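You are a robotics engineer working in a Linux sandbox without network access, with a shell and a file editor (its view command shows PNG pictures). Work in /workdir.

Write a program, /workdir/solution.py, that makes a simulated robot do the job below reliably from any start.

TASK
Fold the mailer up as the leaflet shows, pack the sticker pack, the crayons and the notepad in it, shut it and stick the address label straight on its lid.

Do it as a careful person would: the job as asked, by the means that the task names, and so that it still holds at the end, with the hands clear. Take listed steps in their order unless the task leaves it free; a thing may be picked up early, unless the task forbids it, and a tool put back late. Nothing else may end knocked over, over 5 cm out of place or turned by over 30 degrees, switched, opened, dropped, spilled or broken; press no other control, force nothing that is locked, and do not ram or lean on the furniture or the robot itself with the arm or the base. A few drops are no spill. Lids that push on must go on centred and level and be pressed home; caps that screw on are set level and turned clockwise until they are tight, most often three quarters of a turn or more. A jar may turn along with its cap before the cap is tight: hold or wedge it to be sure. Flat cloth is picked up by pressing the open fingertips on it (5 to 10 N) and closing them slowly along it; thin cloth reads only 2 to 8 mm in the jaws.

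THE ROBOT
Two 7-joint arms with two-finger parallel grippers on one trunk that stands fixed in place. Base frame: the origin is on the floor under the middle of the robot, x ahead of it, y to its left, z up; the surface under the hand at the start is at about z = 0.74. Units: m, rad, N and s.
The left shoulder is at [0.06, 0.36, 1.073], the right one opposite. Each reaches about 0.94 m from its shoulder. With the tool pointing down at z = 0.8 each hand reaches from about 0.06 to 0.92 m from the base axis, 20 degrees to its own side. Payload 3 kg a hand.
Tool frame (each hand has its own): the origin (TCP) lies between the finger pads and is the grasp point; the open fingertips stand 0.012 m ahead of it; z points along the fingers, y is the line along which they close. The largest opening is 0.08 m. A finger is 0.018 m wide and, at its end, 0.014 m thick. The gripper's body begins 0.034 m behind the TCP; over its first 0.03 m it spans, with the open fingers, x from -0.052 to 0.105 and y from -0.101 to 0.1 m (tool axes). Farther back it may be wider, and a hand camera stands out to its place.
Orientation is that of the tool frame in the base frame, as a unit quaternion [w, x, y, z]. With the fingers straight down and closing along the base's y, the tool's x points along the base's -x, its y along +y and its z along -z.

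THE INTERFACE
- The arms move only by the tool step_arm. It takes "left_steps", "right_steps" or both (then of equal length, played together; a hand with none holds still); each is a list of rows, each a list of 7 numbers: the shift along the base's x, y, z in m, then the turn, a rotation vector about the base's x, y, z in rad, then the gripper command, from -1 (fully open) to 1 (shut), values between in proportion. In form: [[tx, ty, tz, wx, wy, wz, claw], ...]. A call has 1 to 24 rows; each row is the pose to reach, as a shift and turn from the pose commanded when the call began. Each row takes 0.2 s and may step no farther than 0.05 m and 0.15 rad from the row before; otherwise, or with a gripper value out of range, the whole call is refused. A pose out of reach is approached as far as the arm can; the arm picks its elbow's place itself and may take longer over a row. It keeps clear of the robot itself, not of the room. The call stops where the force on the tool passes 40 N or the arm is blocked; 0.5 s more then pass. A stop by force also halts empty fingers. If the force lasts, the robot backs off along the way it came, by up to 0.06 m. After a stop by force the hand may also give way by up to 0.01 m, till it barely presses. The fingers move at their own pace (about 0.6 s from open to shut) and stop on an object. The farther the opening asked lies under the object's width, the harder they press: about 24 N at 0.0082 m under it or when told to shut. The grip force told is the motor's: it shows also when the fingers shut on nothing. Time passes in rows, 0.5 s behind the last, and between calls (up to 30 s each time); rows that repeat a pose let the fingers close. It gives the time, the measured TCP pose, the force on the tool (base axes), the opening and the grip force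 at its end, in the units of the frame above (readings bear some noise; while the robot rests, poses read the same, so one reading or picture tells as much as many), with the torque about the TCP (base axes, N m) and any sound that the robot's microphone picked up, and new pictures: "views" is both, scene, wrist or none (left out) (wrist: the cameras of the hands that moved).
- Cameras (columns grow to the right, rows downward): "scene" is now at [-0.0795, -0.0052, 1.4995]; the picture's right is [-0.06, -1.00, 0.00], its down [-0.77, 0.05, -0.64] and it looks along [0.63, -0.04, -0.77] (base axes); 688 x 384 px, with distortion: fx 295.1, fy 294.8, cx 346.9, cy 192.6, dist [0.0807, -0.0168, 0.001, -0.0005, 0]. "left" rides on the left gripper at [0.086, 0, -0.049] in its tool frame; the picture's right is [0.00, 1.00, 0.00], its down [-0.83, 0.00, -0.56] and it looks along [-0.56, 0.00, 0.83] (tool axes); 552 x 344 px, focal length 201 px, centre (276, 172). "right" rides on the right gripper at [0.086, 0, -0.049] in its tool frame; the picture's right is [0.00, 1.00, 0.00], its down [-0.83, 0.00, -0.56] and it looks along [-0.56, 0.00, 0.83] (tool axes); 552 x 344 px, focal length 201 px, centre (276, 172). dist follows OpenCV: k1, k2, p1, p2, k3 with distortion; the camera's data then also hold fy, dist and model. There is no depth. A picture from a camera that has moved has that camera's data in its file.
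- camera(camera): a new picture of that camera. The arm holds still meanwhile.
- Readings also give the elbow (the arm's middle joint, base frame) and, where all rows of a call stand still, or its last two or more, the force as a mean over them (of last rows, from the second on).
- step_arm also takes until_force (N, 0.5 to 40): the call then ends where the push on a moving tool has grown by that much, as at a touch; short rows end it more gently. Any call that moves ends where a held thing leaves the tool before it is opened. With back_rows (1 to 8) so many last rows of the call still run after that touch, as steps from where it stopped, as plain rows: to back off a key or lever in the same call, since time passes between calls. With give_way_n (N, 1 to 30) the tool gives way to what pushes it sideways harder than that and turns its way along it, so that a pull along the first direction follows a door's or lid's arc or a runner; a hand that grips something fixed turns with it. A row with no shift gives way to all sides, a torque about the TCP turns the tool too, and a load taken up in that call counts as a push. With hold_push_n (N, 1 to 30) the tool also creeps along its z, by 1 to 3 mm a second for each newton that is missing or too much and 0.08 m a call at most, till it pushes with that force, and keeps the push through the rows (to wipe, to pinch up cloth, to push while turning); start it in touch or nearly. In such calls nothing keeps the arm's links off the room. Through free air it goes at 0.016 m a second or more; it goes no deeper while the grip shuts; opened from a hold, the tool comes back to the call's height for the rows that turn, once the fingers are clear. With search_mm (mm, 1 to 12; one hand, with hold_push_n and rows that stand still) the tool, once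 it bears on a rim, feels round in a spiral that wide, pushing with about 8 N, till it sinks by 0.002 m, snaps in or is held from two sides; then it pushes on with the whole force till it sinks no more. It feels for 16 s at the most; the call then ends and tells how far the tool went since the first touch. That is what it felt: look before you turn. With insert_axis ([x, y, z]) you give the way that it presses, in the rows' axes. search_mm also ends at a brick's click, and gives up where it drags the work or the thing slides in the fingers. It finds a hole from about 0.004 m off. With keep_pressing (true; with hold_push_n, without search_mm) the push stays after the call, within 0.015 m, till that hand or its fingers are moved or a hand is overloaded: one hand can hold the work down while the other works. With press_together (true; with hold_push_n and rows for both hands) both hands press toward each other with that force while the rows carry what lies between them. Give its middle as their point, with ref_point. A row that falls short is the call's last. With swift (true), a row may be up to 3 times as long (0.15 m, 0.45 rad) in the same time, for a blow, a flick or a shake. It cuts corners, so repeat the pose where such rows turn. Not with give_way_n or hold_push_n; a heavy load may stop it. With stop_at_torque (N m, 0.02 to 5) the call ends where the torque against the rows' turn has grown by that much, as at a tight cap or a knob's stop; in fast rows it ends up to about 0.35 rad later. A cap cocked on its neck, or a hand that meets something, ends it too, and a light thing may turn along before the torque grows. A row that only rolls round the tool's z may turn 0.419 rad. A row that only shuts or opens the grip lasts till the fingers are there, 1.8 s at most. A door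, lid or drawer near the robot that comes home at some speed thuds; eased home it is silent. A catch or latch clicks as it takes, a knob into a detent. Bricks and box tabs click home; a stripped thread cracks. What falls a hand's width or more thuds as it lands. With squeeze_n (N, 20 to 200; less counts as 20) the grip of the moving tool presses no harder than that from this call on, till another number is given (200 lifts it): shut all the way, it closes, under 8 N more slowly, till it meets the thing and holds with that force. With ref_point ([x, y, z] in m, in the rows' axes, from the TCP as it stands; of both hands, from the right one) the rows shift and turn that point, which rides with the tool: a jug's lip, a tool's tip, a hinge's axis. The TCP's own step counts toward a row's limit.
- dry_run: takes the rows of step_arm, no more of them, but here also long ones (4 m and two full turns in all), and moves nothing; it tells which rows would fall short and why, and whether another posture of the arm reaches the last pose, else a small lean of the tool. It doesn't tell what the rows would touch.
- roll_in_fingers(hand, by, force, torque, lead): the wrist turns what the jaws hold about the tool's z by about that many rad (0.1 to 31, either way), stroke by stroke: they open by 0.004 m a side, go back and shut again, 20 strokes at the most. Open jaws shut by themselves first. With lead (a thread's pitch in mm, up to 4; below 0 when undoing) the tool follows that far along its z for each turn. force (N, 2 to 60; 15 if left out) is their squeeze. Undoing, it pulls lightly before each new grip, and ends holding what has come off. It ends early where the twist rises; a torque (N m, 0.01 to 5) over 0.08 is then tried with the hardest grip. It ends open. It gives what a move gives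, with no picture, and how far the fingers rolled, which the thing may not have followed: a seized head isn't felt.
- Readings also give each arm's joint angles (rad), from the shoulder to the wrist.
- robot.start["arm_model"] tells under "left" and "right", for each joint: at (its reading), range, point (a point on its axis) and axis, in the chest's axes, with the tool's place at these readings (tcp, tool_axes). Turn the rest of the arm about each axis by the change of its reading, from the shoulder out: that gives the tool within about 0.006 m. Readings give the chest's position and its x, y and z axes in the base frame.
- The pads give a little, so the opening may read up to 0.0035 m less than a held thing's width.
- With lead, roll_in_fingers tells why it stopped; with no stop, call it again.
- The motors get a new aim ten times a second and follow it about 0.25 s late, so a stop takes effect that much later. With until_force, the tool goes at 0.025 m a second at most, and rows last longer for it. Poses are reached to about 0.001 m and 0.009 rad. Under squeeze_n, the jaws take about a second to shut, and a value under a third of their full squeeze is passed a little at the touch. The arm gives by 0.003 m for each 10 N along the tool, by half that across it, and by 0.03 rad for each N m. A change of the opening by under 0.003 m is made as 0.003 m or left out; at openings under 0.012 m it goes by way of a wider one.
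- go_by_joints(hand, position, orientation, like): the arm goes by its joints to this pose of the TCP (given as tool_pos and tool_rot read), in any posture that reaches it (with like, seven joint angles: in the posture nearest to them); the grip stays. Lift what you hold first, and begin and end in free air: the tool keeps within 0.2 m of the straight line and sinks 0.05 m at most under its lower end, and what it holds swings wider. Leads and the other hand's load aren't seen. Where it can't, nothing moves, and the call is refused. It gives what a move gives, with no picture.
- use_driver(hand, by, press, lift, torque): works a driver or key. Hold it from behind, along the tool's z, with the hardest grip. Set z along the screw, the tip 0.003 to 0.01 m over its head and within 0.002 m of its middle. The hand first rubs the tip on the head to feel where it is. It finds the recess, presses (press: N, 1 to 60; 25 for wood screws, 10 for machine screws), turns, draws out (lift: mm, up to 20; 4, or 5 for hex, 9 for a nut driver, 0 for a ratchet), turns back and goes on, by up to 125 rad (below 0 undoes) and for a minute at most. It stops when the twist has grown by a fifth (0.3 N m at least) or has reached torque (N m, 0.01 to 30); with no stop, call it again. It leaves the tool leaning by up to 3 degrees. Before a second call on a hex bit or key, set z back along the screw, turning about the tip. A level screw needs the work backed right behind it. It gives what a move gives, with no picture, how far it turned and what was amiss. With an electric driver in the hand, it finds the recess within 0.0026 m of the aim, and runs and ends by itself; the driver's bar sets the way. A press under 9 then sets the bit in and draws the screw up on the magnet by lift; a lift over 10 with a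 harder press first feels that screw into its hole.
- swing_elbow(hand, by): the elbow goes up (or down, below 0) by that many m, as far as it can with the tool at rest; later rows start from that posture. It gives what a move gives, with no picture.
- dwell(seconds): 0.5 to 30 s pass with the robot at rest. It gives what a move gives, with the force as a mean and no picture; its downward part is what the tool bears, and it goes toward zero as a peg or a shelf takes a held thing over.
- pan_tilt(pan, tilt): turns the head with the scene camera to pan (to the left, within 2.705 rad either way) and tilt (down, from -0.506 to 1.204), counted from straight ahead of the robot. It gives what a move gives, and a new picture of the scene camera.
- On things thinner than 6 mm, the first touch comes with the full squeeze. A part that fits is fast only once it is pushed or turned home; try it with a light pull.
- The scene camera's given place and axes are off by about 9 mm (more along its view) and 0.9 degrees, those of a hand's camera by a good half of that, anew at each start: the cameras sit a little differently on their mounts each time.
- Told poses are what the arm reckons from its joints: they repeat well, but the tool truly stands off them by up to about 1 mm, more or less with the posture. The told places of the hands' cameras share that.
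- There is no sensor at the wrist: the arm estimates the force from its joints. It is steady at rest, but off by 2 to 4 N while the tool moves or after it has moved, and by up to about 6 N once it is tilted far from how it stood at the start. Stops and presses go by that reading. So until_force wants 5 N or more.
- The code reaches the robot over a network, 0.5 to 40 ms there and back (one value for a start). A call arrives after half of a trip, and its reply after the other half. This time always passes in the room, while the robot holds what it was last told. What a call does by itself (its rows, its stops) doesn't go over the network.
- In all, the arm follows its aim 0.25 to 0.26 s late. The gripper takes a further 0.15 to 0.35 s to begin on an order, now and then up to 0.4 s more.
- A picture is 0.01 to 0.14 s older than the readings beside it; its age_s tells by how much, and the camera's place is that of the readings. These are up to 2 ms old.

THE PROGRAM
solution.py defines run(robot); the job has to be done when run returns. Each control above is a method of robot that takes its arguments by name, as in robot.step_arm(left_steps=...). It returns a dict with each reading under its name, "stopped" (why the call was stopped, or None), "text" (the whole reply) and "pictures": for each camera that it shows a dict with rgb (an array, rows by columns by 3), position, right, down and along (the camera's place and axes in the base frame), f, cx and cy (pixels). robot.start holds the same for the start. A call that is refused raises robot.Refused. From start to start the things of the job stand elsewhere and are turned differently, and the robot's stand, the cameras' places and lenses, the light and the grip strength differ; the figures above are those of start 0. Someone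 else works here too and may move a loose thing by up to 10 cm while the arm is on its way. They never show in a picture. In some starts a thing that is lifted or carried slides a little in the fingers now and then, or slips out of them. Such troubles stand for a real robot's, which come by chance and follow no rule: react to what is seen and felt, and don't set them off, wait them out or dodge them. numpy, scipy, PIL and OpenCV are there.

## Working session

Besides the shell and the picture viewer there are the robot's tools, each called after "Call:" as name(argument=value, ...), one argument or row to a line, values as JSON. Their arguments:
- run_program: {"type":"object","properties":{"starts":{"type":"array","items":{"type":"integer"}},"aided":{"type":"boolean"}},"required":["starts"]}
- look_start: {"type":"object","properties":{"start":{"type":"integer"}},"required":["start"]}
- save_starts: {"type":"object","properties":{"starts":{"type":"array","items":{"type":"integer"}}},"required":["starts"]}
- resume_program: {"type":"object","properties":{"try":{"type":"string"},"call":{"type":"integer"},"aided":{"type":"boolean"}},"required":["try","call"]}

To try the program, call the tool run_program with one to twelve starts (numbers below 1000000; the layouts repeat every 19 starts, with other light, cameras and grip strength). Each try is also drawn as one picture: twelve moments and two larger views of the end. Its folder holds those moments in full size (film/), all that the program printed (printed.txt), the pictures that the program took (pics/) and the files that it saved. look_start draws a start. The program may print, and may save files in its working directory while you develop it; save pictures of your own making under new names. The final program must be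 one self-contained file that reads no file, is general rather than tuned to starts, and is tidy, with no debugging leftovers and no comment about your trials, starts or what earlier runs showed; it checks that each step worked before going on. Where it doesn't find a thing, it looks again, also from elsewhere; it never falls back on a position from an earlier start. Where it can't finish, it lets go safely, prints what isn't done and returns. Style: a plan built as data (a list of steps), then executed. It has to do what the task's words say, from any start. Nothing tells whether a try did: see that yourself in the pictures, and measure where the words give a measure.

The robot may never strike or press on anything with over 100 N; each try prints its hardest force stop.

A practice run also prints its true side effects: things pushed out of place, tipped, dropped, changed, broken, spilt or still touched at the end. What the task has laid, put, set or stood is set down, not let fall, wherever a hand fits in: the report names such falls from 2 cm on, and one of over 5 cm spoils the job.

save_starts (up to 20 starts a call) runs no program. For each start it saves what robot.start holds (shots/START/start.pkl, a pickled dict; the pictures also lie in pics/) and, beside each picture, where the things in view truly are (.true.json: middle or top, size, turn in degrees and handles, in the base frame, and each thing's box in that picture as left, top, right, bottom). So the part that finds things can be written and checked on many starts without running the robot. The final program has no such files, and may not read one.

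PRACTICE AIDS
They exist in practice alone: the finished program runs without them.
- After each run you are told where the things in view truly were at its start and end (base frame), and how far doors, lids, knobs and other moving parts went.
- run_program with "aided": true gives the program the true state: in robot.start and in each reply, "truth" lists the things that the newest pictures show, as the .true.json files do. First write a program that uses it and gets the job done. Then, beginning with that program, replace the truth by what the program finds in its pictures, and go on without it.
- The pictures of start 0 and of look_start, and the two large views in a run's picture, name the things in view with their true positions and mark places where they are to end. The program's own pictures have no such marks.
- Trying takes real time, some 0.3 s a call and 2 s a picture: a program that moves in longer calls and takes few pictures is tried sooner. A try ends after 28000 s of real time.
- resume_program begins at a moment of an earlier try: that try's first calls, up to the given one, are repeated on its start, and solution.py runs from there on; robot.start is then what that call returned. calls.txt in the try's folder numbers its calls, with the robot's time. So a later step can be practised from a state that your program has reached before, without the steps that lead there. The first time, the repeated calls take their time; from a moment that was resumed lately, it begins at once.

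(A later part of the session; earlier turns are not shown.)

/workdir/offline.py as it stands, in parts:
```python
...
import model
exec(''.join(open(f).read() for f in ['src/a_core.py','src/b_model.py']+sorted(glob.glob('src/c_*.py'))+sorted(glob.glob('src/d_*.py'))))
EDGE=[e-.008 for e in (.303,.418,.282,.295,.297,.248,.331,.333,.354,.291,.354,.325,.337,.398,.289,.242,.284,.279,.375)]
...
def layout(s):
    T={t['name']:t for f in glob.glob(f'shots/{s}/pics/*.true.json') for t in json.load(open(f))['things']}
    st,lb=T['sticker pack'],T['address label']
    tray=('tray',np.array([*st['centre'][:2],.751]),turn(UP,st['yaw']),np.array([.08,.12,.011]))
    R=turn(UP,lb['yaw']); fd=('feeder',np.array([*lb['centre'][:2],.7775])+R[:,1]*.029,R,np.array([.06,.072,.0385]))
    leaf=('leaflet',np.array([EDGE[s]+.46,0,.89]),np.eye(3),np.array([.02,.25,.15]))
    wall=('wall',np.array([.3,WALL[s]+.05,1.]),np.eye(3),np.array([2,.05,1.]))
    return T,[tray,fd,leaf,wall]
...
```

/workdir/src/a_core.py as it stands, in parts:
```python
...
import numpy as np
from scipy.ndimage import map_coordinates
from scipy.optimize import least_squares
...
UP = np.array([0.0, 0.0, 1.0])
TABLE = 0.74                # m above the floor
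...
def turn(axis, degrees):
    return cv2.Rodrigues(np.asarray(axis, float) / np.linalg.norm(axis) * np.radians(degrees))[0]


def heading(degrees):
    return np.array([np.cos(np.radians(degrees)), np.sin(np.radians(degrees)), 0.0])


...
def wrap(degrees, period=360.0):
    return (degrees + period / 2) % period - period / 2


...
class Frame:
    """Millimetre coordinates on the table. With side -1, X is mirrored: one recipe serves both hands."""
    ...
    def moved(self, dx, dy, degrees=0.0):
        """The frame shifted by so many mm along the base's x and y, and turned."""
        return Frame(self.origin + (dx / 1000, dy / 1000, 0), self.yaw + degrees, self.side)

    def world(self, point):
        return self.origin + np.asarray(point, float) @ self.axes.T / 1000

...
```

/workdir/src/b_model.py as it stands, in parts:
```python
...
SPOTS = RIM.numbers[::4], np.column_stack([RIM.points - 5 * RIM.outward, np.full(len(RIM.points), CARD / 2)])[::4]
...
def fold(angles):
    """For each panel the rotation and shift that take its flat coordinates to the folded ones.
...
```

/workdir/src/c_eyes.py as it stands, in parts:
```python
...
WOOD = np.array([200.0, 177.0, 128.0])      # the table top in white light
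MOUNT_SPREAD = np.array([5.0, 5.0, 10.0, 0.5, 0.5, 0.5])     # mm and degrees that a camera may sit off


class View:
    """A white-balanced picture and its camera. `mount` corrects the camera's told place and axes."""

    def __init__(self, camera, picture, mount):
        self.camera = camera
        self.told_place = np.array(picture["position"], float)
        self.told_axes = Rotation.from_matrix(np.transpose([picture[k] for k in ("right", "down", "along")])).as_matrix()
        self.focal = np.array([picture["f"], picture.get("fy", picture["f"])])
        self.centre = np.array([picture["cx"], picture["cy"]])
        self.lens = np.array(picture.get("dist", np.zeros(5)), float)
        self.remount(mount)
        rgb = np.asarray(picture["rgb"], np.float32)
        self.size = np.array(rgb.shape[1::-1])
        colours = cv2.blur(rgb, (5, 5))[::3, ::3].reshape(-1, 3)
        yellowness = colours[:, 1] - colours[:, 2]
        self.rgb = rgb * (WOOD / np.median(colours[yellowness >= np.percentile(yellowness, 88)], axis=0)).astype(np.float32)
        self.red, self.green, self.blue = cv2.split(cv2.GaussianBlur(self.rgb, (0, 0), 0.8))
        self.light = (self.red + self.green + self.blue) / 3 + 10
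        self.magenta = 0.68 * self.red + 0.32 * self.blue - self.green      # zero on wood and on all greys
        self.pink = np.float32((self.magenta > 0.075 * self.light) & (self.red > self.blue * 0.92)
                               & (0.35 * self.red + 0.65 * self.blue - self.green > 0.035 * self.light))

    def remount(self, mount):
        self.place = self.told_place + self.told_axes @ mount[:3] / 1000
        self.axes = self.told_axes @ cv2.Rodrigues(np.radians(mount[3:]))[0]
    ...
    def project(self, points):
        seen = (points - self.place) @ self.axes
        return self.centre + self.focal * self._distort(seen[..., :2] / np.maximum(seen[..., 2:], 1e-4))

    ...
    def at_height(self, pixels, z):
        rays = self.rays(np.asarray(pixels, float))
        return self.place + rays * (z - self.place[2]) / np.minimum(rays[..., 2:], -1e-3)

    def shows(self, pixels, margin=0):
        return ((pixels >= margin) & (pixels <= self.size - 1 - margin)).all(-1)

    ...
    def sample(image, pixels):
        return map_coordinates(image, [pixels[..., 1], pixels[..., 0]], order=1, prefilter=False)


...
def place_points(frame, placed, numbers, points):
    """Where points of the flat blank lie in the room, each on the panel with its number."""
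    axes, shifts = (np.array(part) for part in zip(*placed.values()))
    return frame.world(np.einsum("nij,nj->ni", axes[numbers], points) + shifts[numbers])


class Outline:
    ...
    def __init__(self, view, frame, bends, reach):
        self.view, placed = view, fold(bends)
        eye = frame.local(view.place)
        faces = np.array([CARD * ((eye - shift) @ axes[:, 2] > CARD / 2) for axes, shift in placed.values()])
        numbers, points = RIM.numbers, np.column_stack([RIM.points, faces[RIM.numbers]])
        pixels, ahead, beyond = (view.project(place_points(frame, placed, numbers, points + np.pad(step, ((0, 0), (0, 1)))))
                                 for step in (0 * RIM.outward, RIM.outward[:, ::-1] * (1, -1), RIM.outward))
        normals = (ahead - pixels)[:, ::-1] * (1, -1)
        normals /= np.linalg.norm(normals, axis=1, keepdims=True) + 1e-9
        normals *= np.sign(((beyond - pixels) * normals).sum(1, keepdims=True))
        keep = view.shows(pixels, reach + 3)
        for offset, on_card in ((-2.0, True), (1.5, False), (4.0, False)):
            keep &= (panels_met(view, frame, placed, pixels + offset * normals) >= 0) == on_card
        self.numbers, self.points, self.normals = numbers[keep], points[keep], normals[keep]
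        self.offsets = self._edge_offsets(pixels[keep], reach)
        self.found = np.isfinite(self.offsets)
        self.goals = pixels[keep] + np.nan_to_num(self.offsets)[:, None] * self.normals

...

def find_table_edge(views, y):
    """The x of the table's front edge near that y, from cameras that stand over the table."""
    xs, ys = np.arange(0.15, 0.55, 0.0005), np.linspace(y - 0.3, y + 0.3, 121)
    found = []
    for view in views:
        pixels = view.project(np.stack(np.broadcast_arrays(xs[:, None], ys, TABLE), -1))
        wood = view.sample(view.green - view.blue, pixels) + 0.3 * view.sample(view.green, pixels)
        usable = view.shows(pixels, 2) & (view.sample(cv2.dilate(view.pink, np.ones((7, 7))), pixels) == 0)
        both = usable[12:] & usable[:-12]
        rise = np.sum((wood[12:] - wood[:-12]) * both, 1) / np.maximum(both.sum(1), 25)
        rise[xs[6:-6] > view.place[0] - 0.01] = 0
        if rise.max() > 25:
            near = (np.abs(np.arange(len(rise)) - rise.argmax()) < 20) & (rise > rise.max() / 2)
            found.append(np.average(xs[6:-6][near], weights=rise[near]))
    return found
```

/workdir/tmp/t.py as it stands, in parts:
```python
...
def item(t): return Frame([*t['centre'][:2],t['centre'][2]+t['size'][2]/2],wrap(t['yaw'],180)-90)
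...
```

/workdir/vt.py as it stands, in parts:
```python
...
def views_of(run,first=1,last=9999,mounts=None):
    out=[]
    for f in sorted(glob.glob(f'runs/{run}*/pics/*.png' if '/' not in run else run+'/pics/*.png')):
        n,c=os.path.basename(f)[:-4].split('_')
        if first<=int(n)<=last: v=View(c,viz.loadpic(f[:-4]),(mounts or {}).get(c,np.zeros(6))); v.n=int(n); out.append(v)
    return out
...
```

```bash
cd /workdir; sed -i 's/^EDGE=.*/EDGE=[.29,.44,.29,.34,.29,.24,.34,.34,.34,.29,.34,.34,.34,.39,.29,.24,.29,.29,.39]/' offline.py
python3 - <<'E'
s=open('src/c_eyes.py').read()
s=s.replace('''                               & (0.35 * self.red + 0.65 * self.blue - self.green > 0.035 * self.light))
''','''                               & (0.35 * self.red + 0.65 * self.blue - self.green > 0.035 * self.light))
        self.wood = np.float32((self.blue < 0.86 * self.green) & (self.blue > 0.45 * self.green)
                               & (self.red > self.green) & (self.light > 55)) * (1 - self.pink)
''')
s=s.replace('''        for offset, on_card in''','''        keep &= view.sample(view.pink + view.wood, pixels - 3 * normals) > 0.5        # else something hides it
        for offset, on_card in''')
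s=s[:s.index('def find_table_edge')]+'''def stray_share(views, frame, bends):
    """The share of the mailer's visible spots at which the views show bare table."""
    spots = place_points(frame, fold(bends), *SPOTS)
    bare, card = (sum(view.sample(getattr(view, mask), view.project(spots)).sum() for view in views) for mask in ("wood", "pink"))
    return bare / max(bare + card, 1)


def find_table_edge(views, y):
    """The x of the table's front edge near that y, where its bright top ends."""
    xs, ys = np.arange(0.15, 0.55, 0.001), np.linspace(y - 0.3, y + 0.3, 121)
    found = []
    for view in views:
        pixels = view.project(np.stack(np.broadcast_arrays(xs[:, None], ys, TABLE), -1))
        green = view.sample(view.green, pixels)
        usable = view.shows(pixels, 2) & (view.sample(cv2.dilate(view.pink, np.ones((7, 7))), pixels) == 0)
        both = usable[6:] & usable[:-6] & (view.sample(view.wood, pixels)[6:] > 0)
        rise = np.sum((green[6:] - green[:-6]) * both, 1) / np.maximum(both.sum(1), 30)
        if rise.max() > 25:
            near = (np.abs(np.arange(len(rise)) - rise.argmax()) < 5) & (rise > rise.max() / 2)
            found.append(np.average(xs[3:-3][near], weights=rise[near]))
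    agreed = [x for x in found if abs(x - np.median(found)) < 0.006]
    return np.mean(agreed) if len(agreed) > len(views) / 2 else None


def find_item(view, item, floor):
    """The frame of the top of a boxed item that lies at the height `floor`, with Y along it; None if it isn't seen."""
    mask = np.uint8(item.colour(view.red, view.green, view.blue) & (view.light > 25))
    count, blobs = cv2.connectedComponents(cv2.dilate(mask, np.ones((3, 3))))
    sizes = np.bincount(blobs[mask > 0], minlength=count)
    pixels = np.argwhere((blobs == sizes.argmax()) & (mask > 0))[:, ::-1]
    if len(pixels) < 40:
        return None
    directions = np.array([heading(a)[:2] for a in range(0, 360, 15)]).T
    extents = (pixels @ directions).max(0) + 0.5
    corners = np.array([(x, y, z) for x in (-0.5, 0.5) for y in (-0.5, 0.5) for z in (-1, 0)]) * item.size
    middle = Frame(view.at_height(pixels.mean(0), floor + item.size[2] / 1000), 0)
    def misses(values):
        return (view.project(middle.moved(*values).world(corners)) @ directions).max(0) - extents
    best = min((least_squares(misses, (0, 0, yaw), loss="soft_l1", max_nfev=20) for yaw in (-60, 0, 60)), key=lambda fit: fit.cost)
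    millimetres = np.abs(best.fun).mean() * 1000 * np.linalg.norm(middle.origin - view.place) / view.focal[0]
    return middle.moved(*best.x) if millimetres < 3.0 else None


def find_label(view, plane, reach):
    """The frame of the label within `reach` mm of the origin of the level frame `plane`, or None.

    Its Y runs along the label, away from the robot.
    """
    steps = np.arange(-reach, reach + 1.0)
    pixels = view.project(plane.world(np.stack(np.broadcast_arrays(steps, steps[:, None], 0.0), -1)))
    whiteness = view.sample(np.minimum(view.green, 4 * view.blue - 3 * view.green), pixels)
    white = cv2.morphologyEx(np.uint8(whiteness > 135), cv2.MORPH_CLOSE, np.ones((5, 5)))
    cv2.drawContours(white, cv2.findContours(white, cv2.RETR_EXTERNAL, cv2.CHAIN_APPROX_SIMPLE)[0], -1, 1, cv2.FILLED)
    solid = cv2.morphologyEx(white, cv2.MORPH_OPEN, cv2.getStructuringElement(cv2.MORPH_ELLIPSE, (25, 25)))
    for contour in cv2.findContours(solid, cv2.RETR_EXTERNAL, cv2.CHAIN_APPROX_NONE)[0]:
        middle, size, angle = cv2.minAreaRect(contour)
        if np.abs(np.sort(size) - LABEL).max() < 8 and cv2.contourArea(contour) > 0.85 * np.prod(size):
            outline = contour[:, 0] - float(reach)
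            def misses(values):
                return (np.abs((outline - values[:2]) @ turn(UP, values[2])[:2, :2]) - values[3:] / 2).max(1)
            guess = (middle[0] - reach, middle[1] - reach, angle + 90 * (size[0] > size[1]), *LABEL)
            x, y, yaw = least_squares(misses, guess, loss="cauchy", f_scale=0.7).x[:3]
            return Frame(plane.world((x, y, 0)), wrap(plane.yaw + yaw + 90, 180) - 90)
    return None


class Room:
    """How far each place on the table is from the things that stand on it."""
    CELL = 0.004
    CORNER = np.array([0.15, -0.8])

    def __init__(self, views, edge, tray):
        cells = self.CORNER + self.CELL * np.stack(np.mgrid[:230, :400], -1)
        points = np.concatenate([cells, np.full_like(cells[..., :1], TABLE)], -1)
        bare = np.any([view.sample(view.wood + view.pink, view.project(points)) > 0.5 for view in views], axis=0)
        bare = cv2.morphologyEx(np.uint8(bare | (cells[..., 0] < edge + 0.015)), cv2.MORPH_CLOSE, np.ones((3, 3)))
        bare = cv2.morphologyEx(bare, cv2.MORPH_OPEN, np.ones((7, 7))) > 0
        low = np.linalg.norm(cells - tray[:2], axis=-1) < 0.175
        self.gaps = [1000 * self.CELL * (distance_transform_edt(free) - distance_transform_edt(~free)) for free in (bare, bare | low)]

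    def gap(self, points, above_tray):
        """Millimetres from each point (x, y) to the nearest thing; with `above_tray`, to the nearest tall one."""
        cells = np.moveaxis((points - self.CORNER) / self.CELL, -1, 0)
        return map_coordinates(self.gaps[above_tray], cells, order=0, mode="nearest")
'''
s=s.replace('''MOUNT_SPREAD =''','''LABEL = np.array([60.0, 85.0])
Item = namedtuple("Item", "size colour")
ITEMS = {
    "sticker pack": Item((50, 100, 17), lambda r, g, b: (b < 0.4 * g) & (r > g)),
    "crayons": Item((46, 98, 18), lambda r, g, b: (r < 0.68 * g) & (b > 0.7 * g) & (b < 1.25 * g)),
    "notepad": Item((50, 76, 16), lambda r, g, b: (b > 1.35 * g) & (b > 1.1 * r) & (r > g)),
}
MOUNT_SPREAD =''')
open('src/c_eyes.py','w').write(s)
s=open('src/a_core.py').read()
s=s.replace("import map_coordinates","import distance_transform_edt, map_coordinates")
open('src/a_core.py','w').write(s)
E
cat > tmp/t4.py <<'E'
exec(open('vt.py').read())
import pickle; MM=pickle.load(open('tmp/mounts.pkl','rb')); ims=[]
def err(F,t,off=0): return '-' if F is None else f"{1000*(F.origin[0]-t['centre'][0]):.0f},{1000*(F.origin[1]-t['centre'][1]):.0f},{wrap(F.yaw-t['yaw']+off,180):.0f}"
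for s in MM:
    T,_=layout(s); V=views_of(f'runs/051_start{s}',mounts=MM[s]); t0=time.process_time()
    print(s,'edge',find_table_edge(V,T['mailer']['centre'][1]),EDGE[s],[round(1000*((find_table_edge([v],T['mailer']['centre'][1]) or 0)-EDGE[s]),1) for v in V])
    for n,it in ITEMS.items(): print('   ',n,*[v.camera[0]+' '+err(find_item(v,it,.744),T[n],90) for v in V])
    print('    label',*[v.camera[0]+' '+err(find_label(v,Frame((.58,-.38,.815),-90),280),T['address label']) for v in V])
    t1=time.process_time(); R=Room(V,EDGE[s],np.array(T['sticker pack']['centre'])); print('    t',round(t1-t0,1),round(time.process_time()-t1,1))
    im=np.dstack([(R.gaps[0]>0)*255,(R.gaps[1]>0)*255,(R.gaps[1]>0)*255]).astype(np.uint8).copy()
    for n,c,A,h in layout(s)[1][:2]:
        C=np.array([c+A@(h*[i,j,0]) for i,j in ((1,1),(1,-1),(-1,-1),(-1,1))]); cv2.polylines(im,[np.int32(((C[:,:2]-R.CORNER)/R.CELL)[:,::-1])],True,(0,0,255))
    ims.append(im[::-1,::-1])
    F=Frame([*T['mailer']['centre'][:2],.74],T['mailer']['yaw']); print('    stray',[round(stray_share(V[:1],F.moved(d,0),{}),2) for d in (0,5,10,20,40)],[round(stray_share(V[5:],F.moved(0,d),{}),2) for d in (0,5,10,20,40)])
cv2.imwrite('tmp/a.png',np.vstack([np.hstack(ims[:3]),np.hstack(ims[3:])]))
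E
python3 tmp/t4.py
```

```text
0 edge 0.29189291328498623 0.29 [np.float64(0.9), np.float64(1.4), np.float64(2.0), np.float64(1.1), np.float64(2.3), np.float64(1.4), np.float64(4.1)]
    sticker pack s - l - r - l - r - l - r -
    crayons s - l 4,2,1 r - l - r - l - r -
    notepad s - l - r - l 1,2,2 r - l - r -
    label s - l - r 2,2,-0 l - r 3,3,0 l - r -
    t 0.7 0.1
    stray [np.float32(0.01), np.float32(0.0), np.float32(0.06), np.float32(0.14), np.float32(0.19)] [np.float32(0.01), np.float32(0.05), np.float32(0.08), np.float32(0.12), np.float32(0.18)]
1 edge 0.4392035568299617 0.44 [np.float64(-2.0), np.float64(-1.5), np.float64(-0.5), np.float64(-0.4), np.float64(0.4), np.float64(-175.4), np.float64(-172.9)]
    sticker pack s - l - r - l - r - l - r -
    crayons s - l -1,-1,-1 r - l - r - l - r -
    notepad s - l - r - l - r - l - r -
    label s - l - r -1,1,0 l - r 1,1,0 l - r -
    t 0.6 0.1
    stray [np.float32(0.0), np.float32(0.01), np.float32(0.07), np.float32(0.13), np.float32(0.17)] [np.float32(0.01), np.float32(0.01), np.float32(0.08), np.float32(0.12), np.float32(0.18)]
3 edge 0.340456268684253 0.34 [np.float64(0.2), np.float64(1.5), np.float64(1.0), np.float64(0.5), np.float64(0.5), np.float64(1.9), np.float64(-2.4)]
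    sticker pack s - l - r - l - r - l - r -
    crayons s - l - r - l 3,1,3 r - l - r -
    notepad s - l - r - l - r - l - r -
    label s - l - r 2,1,0 l - r 2,1,0 l - r -
    t 0.7 0.1
    stray [np.float32(0.0), np.float32(0.01), np.float32(0.05), np.float32(0.13), np.float32(0.19)] [np.float32(0.01), np.float32(0.0), np.float32(0.05), np.float32(0.13), np.float32(0.15)]
4 edge 0.29133656292193794 0.29 [np.float64(-0.1), np.float64(2.1), np.float64(0.7), np.float64(2.4), np.float64(1.4), np.float64(1.6), np.float64(-43.9)]
    sticker pack s - l - r - l - r - l - r -
    crayons s - l - r - l - r - l - r -
    notepad s - l - r - l - r - l - r -
    label s - l - r 1,1,0 l - r 0,1,0 l - r -
    t 0.6 0.1
    stray [np.float32(0.0), np.float32(0.01), np.float32(0.06), np.float32(0.15), np.float32(0.19)] [np.float32(0.01), np.float32(0.03), np.float32(0.1), np.float32(0.15), np.float32(0.19)]
5 edge 0.2411727387268363 0.24 [np.float64(1.1), -240.0, -240.0, np.float64(1.6), np.float64(1.5), np.float64(0.4), np.float64(-6.1)]
    sticker pack s - l - r - l - r - l - r -
    crayons s - l 4,-1,-3 r - l 4,-1,-1 r - l - r -
    notepad s - l 3,0,-1 r - l - r - l - r -
    label s 1,1,-0 l - r 0,-0,-0 l - r 0,1,-0 l -1,0,0 r -
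    t 0.6 0.1
    stray [np.float32(0.01), np.float32(0.01), np.float32(0.06), np.float32(0.14), np.float32(0.18)] [np.float32(0.01), np.float32(0.01), np.float32(0.06), np.float32(0.12), np.float32(0.18)]
15 edge 0.2401359871503376 0.24 [np.float64(0.6), -240.0, -240.0, np.float64(1.5), np.float64(1.4), np.float64(0.6), np.float64(-3.3)]
    sticker pack s - l - r - l - r - l - r -
    crayons s - l 4,-4,-0 r - l - r - l - r -
    notepad s - l 2,-3,1 r - l - r - l - r -
    label s -1,1,1 l - r 0,1,-0 l - r 0,1,0 l - r -
    t 0.6 0.1
    stray [np.float32(0.01), np.float32(0.0), np.float32(0.07), np.float32(0.13), np.float32(0.18)] [np.float32(0.01), np.float32(0.03), np.float32(0.07), np.float32(0.11), np.float32(0.19)]
```

View /workdir/tmp/a.png

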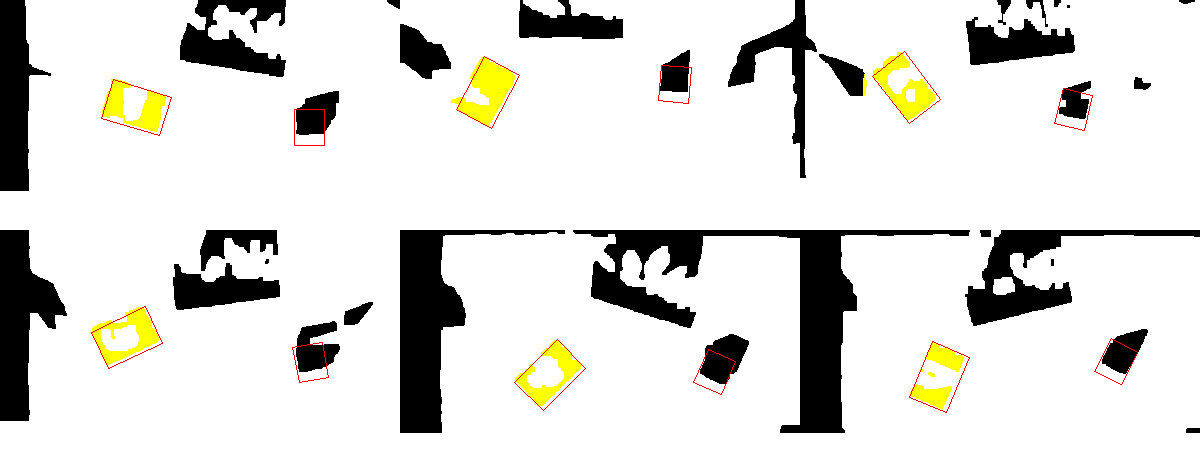

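```bash
cd /workdir; cat > tmp/t4.py <<'E'
exec(open('vt.py').read())
import pickle; MM=pickle.load(open('tmp/mounts.pkl','rb')); ims=[]
for s in MM:
    T,_=layout(s); v=views_of(f'runs/051_start{s}',mounts=MM[s])[1]
    c=np.int32(v.project(np.array(T['sticker pack']['centre']))); sl=np.s_[max(0,c[1]-60):max(0,c[1]-60)+120,c[0]-75:c[0]+75]
    m=np.dstack([it.colour(v.red,v.green,v.blue)&(v.light>25) for it in ITEMS.values()])*255
    ims.append(cv2.resize(np.vstack([np.clip(v.rgb[sl][::-1,::-1,::-1],0,255),m[sl][::-1,::-1]]).astype(np.uint8),None,fx=1.8,fy=1.8,interpolation=cv2.INTER_NEAREST))
    print(s,T['sticker pack']['size'],T['crayons']['size'],T['notepad']['size'],[int(m[...,k].sum()/255) for k in range(3)],[int(m[sl][...,k].sum()/255) for k in range(3)])
cv2.imwrite('tmp/a.png',np.hstack(ims))
E
python3 tmp/t4.py; ls runs/050*/pics | grep png | tr '\n' ' '
```

```text
0 [0.1, 0.05, 0.017] [0.098, 0.046, 0.018] [0.076, 0.05, 0.016] [107, 295, 302] [107, 295, 302]
1 [0.1, 0.05, 0.017] [0.098, 0.046, 0.018] [0.076, 0.05, 0.016] [500, 391, 179] [500, 391, 179]
3 [0.1, 0.05, 0.017] [0.098, 0.046, 0.018] [0.076, 0.05, 0.016] [390, 289, 142] [390, 289, 142]
4 [0.1, 0.05, 0.017] [0.098, 0.046, 0.018] [0.076, 0.05, 0.016] [409, 273, 233] [409, 273, 233]
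5 [0.1, 0.05, 0.017] [0.098, 0.046, 0.018] [0.076, 0.05, 0.016] [687, 478, 581] [687, 478, 581]
15 [0.1, 0.05, 0.017] [0.098, 0.046, 0.018] [0.076, 0.05, 0.016] [874, 388, 612] [874, 388, 497]
353_right.png 354_scene.png 355_left.png 362_left.png 366_left.png 376_left.png 380_left.png 389_left.png 
```

View /workdir/tmp/a.png

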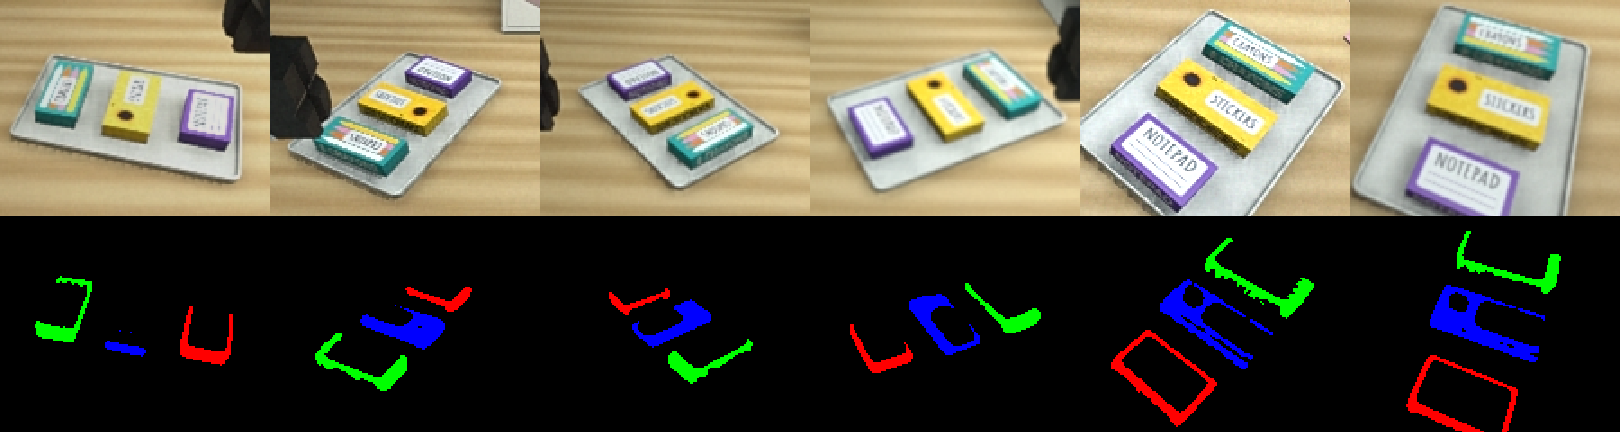

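```bash
cd /workdir; python3 - <<'E'
s=open('src/c_eyes.py').read()
s=s.replace("(b < 0.4 * g) & (r > g))","(b < 0.56 * g) & (r > 0.95 * g) & (r < 1.3 * g))")
s=s.replace("(r < 0.68 * g) & (b > 0.7 * g) & (b < 1.25 * g))","(r < 0.86 * g - 4) & (b > r) & (b < 1.1 * g))")
s=s.replace("(b > 1.35 * g) & (b > 1.1 * r) & (r > g))","(b > 1.14 * g + 4) & (b > 1.05 * r) & (r > g + 2))")
s=s.replace("def find_item(view, item, floor):","def find_item(view, item, floor, tolerance):").replace("if millimetres < 3.0 else","if millimetres < tolerance else")
s=s.replace("    return middle.moved(*best.x) if","    DBG[:]=[millimetres]\n    return middle.moved(*best.x) if").replace("class View:","DBG=[0]\nclass View:")
open('src/c_eyes.py','w').write(s)
E
cat >> tmp/t4.py <<'E'
def err(F,t,off=0): return '-' if F is None else f"{1000*(F.origin[0]-t['centre'][0]):.0f},{1000*(F.origin[1]-t['centre'][1]):.0f},{wrap(F.yaw-t['yaw']+off,180):.0f}({DBG[0]:.1f})"
for s in MM:
    T,_=layout(s); V=views_of(f'runs/051_start{s}',mounts=MM[s]); t0=time.process_time()
    for n,it in ITEMS.items(): print(s,n,*[v.camera[0]+' '+err(find_item(v,it,.744,99),T[n],90) for v in V])
E
python3 tmp/t4.py
```

```text
0 [0.1, 0.05, 0.017] [0.098, 0.046, 0.018] [0.076, 0.05, 0.016] [617, 460, 391] [617, 460, 391]
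1 [0.1, 0.05, 0.017] [0.098, 0.046, 0.018] [0.076, 0.05, 0.016] [653, 577, 277] [653, 577, 277]
3 [0.1, 0.05, 0.017] [0.098, 0.046, 0.018] [0.076, 0.05, 0.016] [527, 472, 234] [526, 472, 234]
4 [0.1, 0.05, 0.017] [0.098, 0.046, 0.018] [0.076, 0.05, 0.016] [627, 434, 382] [627, 434, 382]
5 [0.1, 0.05, 0.017] [0.098, 0.046, 0.018] [0.076, 0.05, 0.016] [1210, 801, 830] [1210, 801, 830]
15 [0.1, 0.05, 0.017] [0.098, 0.046, 0.018] [0.076, 0.05, 0.016] [1269, 658, 904] [1269, 658, 753]
0 sticker pack s 2,0,4(7.1) l 5,1,3(3.5) r 50,3,60(33.5) l 1,1,4(2.7) r - l - r -47,61,-73(23.3)
0 crayons s 3,3,-1(1.0) l 3,1,-0(0.9) r - l -0,-3,11(4.7) r 57,20,69(19.8) l - r -45,68,-74(26.3)
0 notepad s 3,2,-1(2.1) l 3,-1,2(2.0) r 0,-7,40(6.2) l 1,2,0(1.1) r 48,2,64(19.0) l - r -49,38,-70(21.9)
1 sticker pack s - l -1,1,-3(2.5) r - l 8,-26,-41(25.4) r -3,6,1(8.9) l - r -3,3,5(2.3)
1 crayons s -249,-676,27(79.9) l -1,-1,1(0.9) r - l 30,-63,-41(69.2) r -3,2,-0(1.6) l - r -2,-3,3(2.5)
1 notepad s -3,-4,-2(4.6) l -1,-0,-5(1.9) r - l -2,-2,-1(3.9) r - l - r -
3 sticker pack s 5,-15,48(10.5) l 2,-1,7(2.9) r 56,-36,-87(44.4) l 2,-1,4(4.0) r - l - r 24,8,-45(14.1)
3 crayons s 0,0,-1(2.2) l 2,1,0(0.7) r 55,-32,-88(42.1) l 3,1,2(1.3) r - l - r 30,23,-42(26.6)
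3 notepad s 0,-13,58(11.0) l 1,0,6(4.0) r - l 0,-1,-16(5.3) r 14,-1,90(8.6) l - r 5,6,-25(5.3)
4 sticker pack s 3,1,-2(5.8) l 5,-0,-3(3.4) r 77,-19,15(45.6) l 7,0,-2(4.3) r - l - r -25,14,68(12.8)
4 crayons s -6,-11,-16(14.8) l 4,-2,-2(2.4) r 2,-0,0(4.4) l 5,-1,-1(1.7) r - l - r -
4 notepad s -2,-5,-5(6.9) l 4,-1,0(1.9) r - l 5,-2,-4(4.8) r -9,4,33(11.7) l - r 1,6,21(5.0)
5 sticker pack s 3,1,-3(3.7) l 4,0,-1(2.8) r - l 4,-0,-2(3.2) r 4,5,3(3.3) l - r 1,4,7(2.6)
5 crayons s 3,-1,2(1.0) l 4,-1,-2(1.0) r 4,-1,-2(9.1) l 4,-1,0(0.8) r -4,9,9(20.7) l - r -36,14,49(19.0)
5 notepad s 2,0,2(1.7) l 3,-0,-1(0.8) r - l 6,-1,-6(7.8) r 2,4,4(2.5) l - r 2,2,17(4.1)
15 sticker pack s 2,-0,-2(2.7) l 3,-3,1(3.1) r - l 15,-32,-46(29.6) r 2,5,-2(4.9) l - r 1,9,5(2.3)
15 crayons s 3,-1,-0(0.9) l 2,-4,-0(1.7) r 24,-40,-24(42.5) l 2,-14,-18(13.0) r 2,-0,-11(25.2) l - r 0,3,1(3.3)
15 notepad s 2,-1,1(1.0) l 2,-3,1(1.1) r - l - r 0,3,-1(1.9) l - r 1,6,9(3.0)
```

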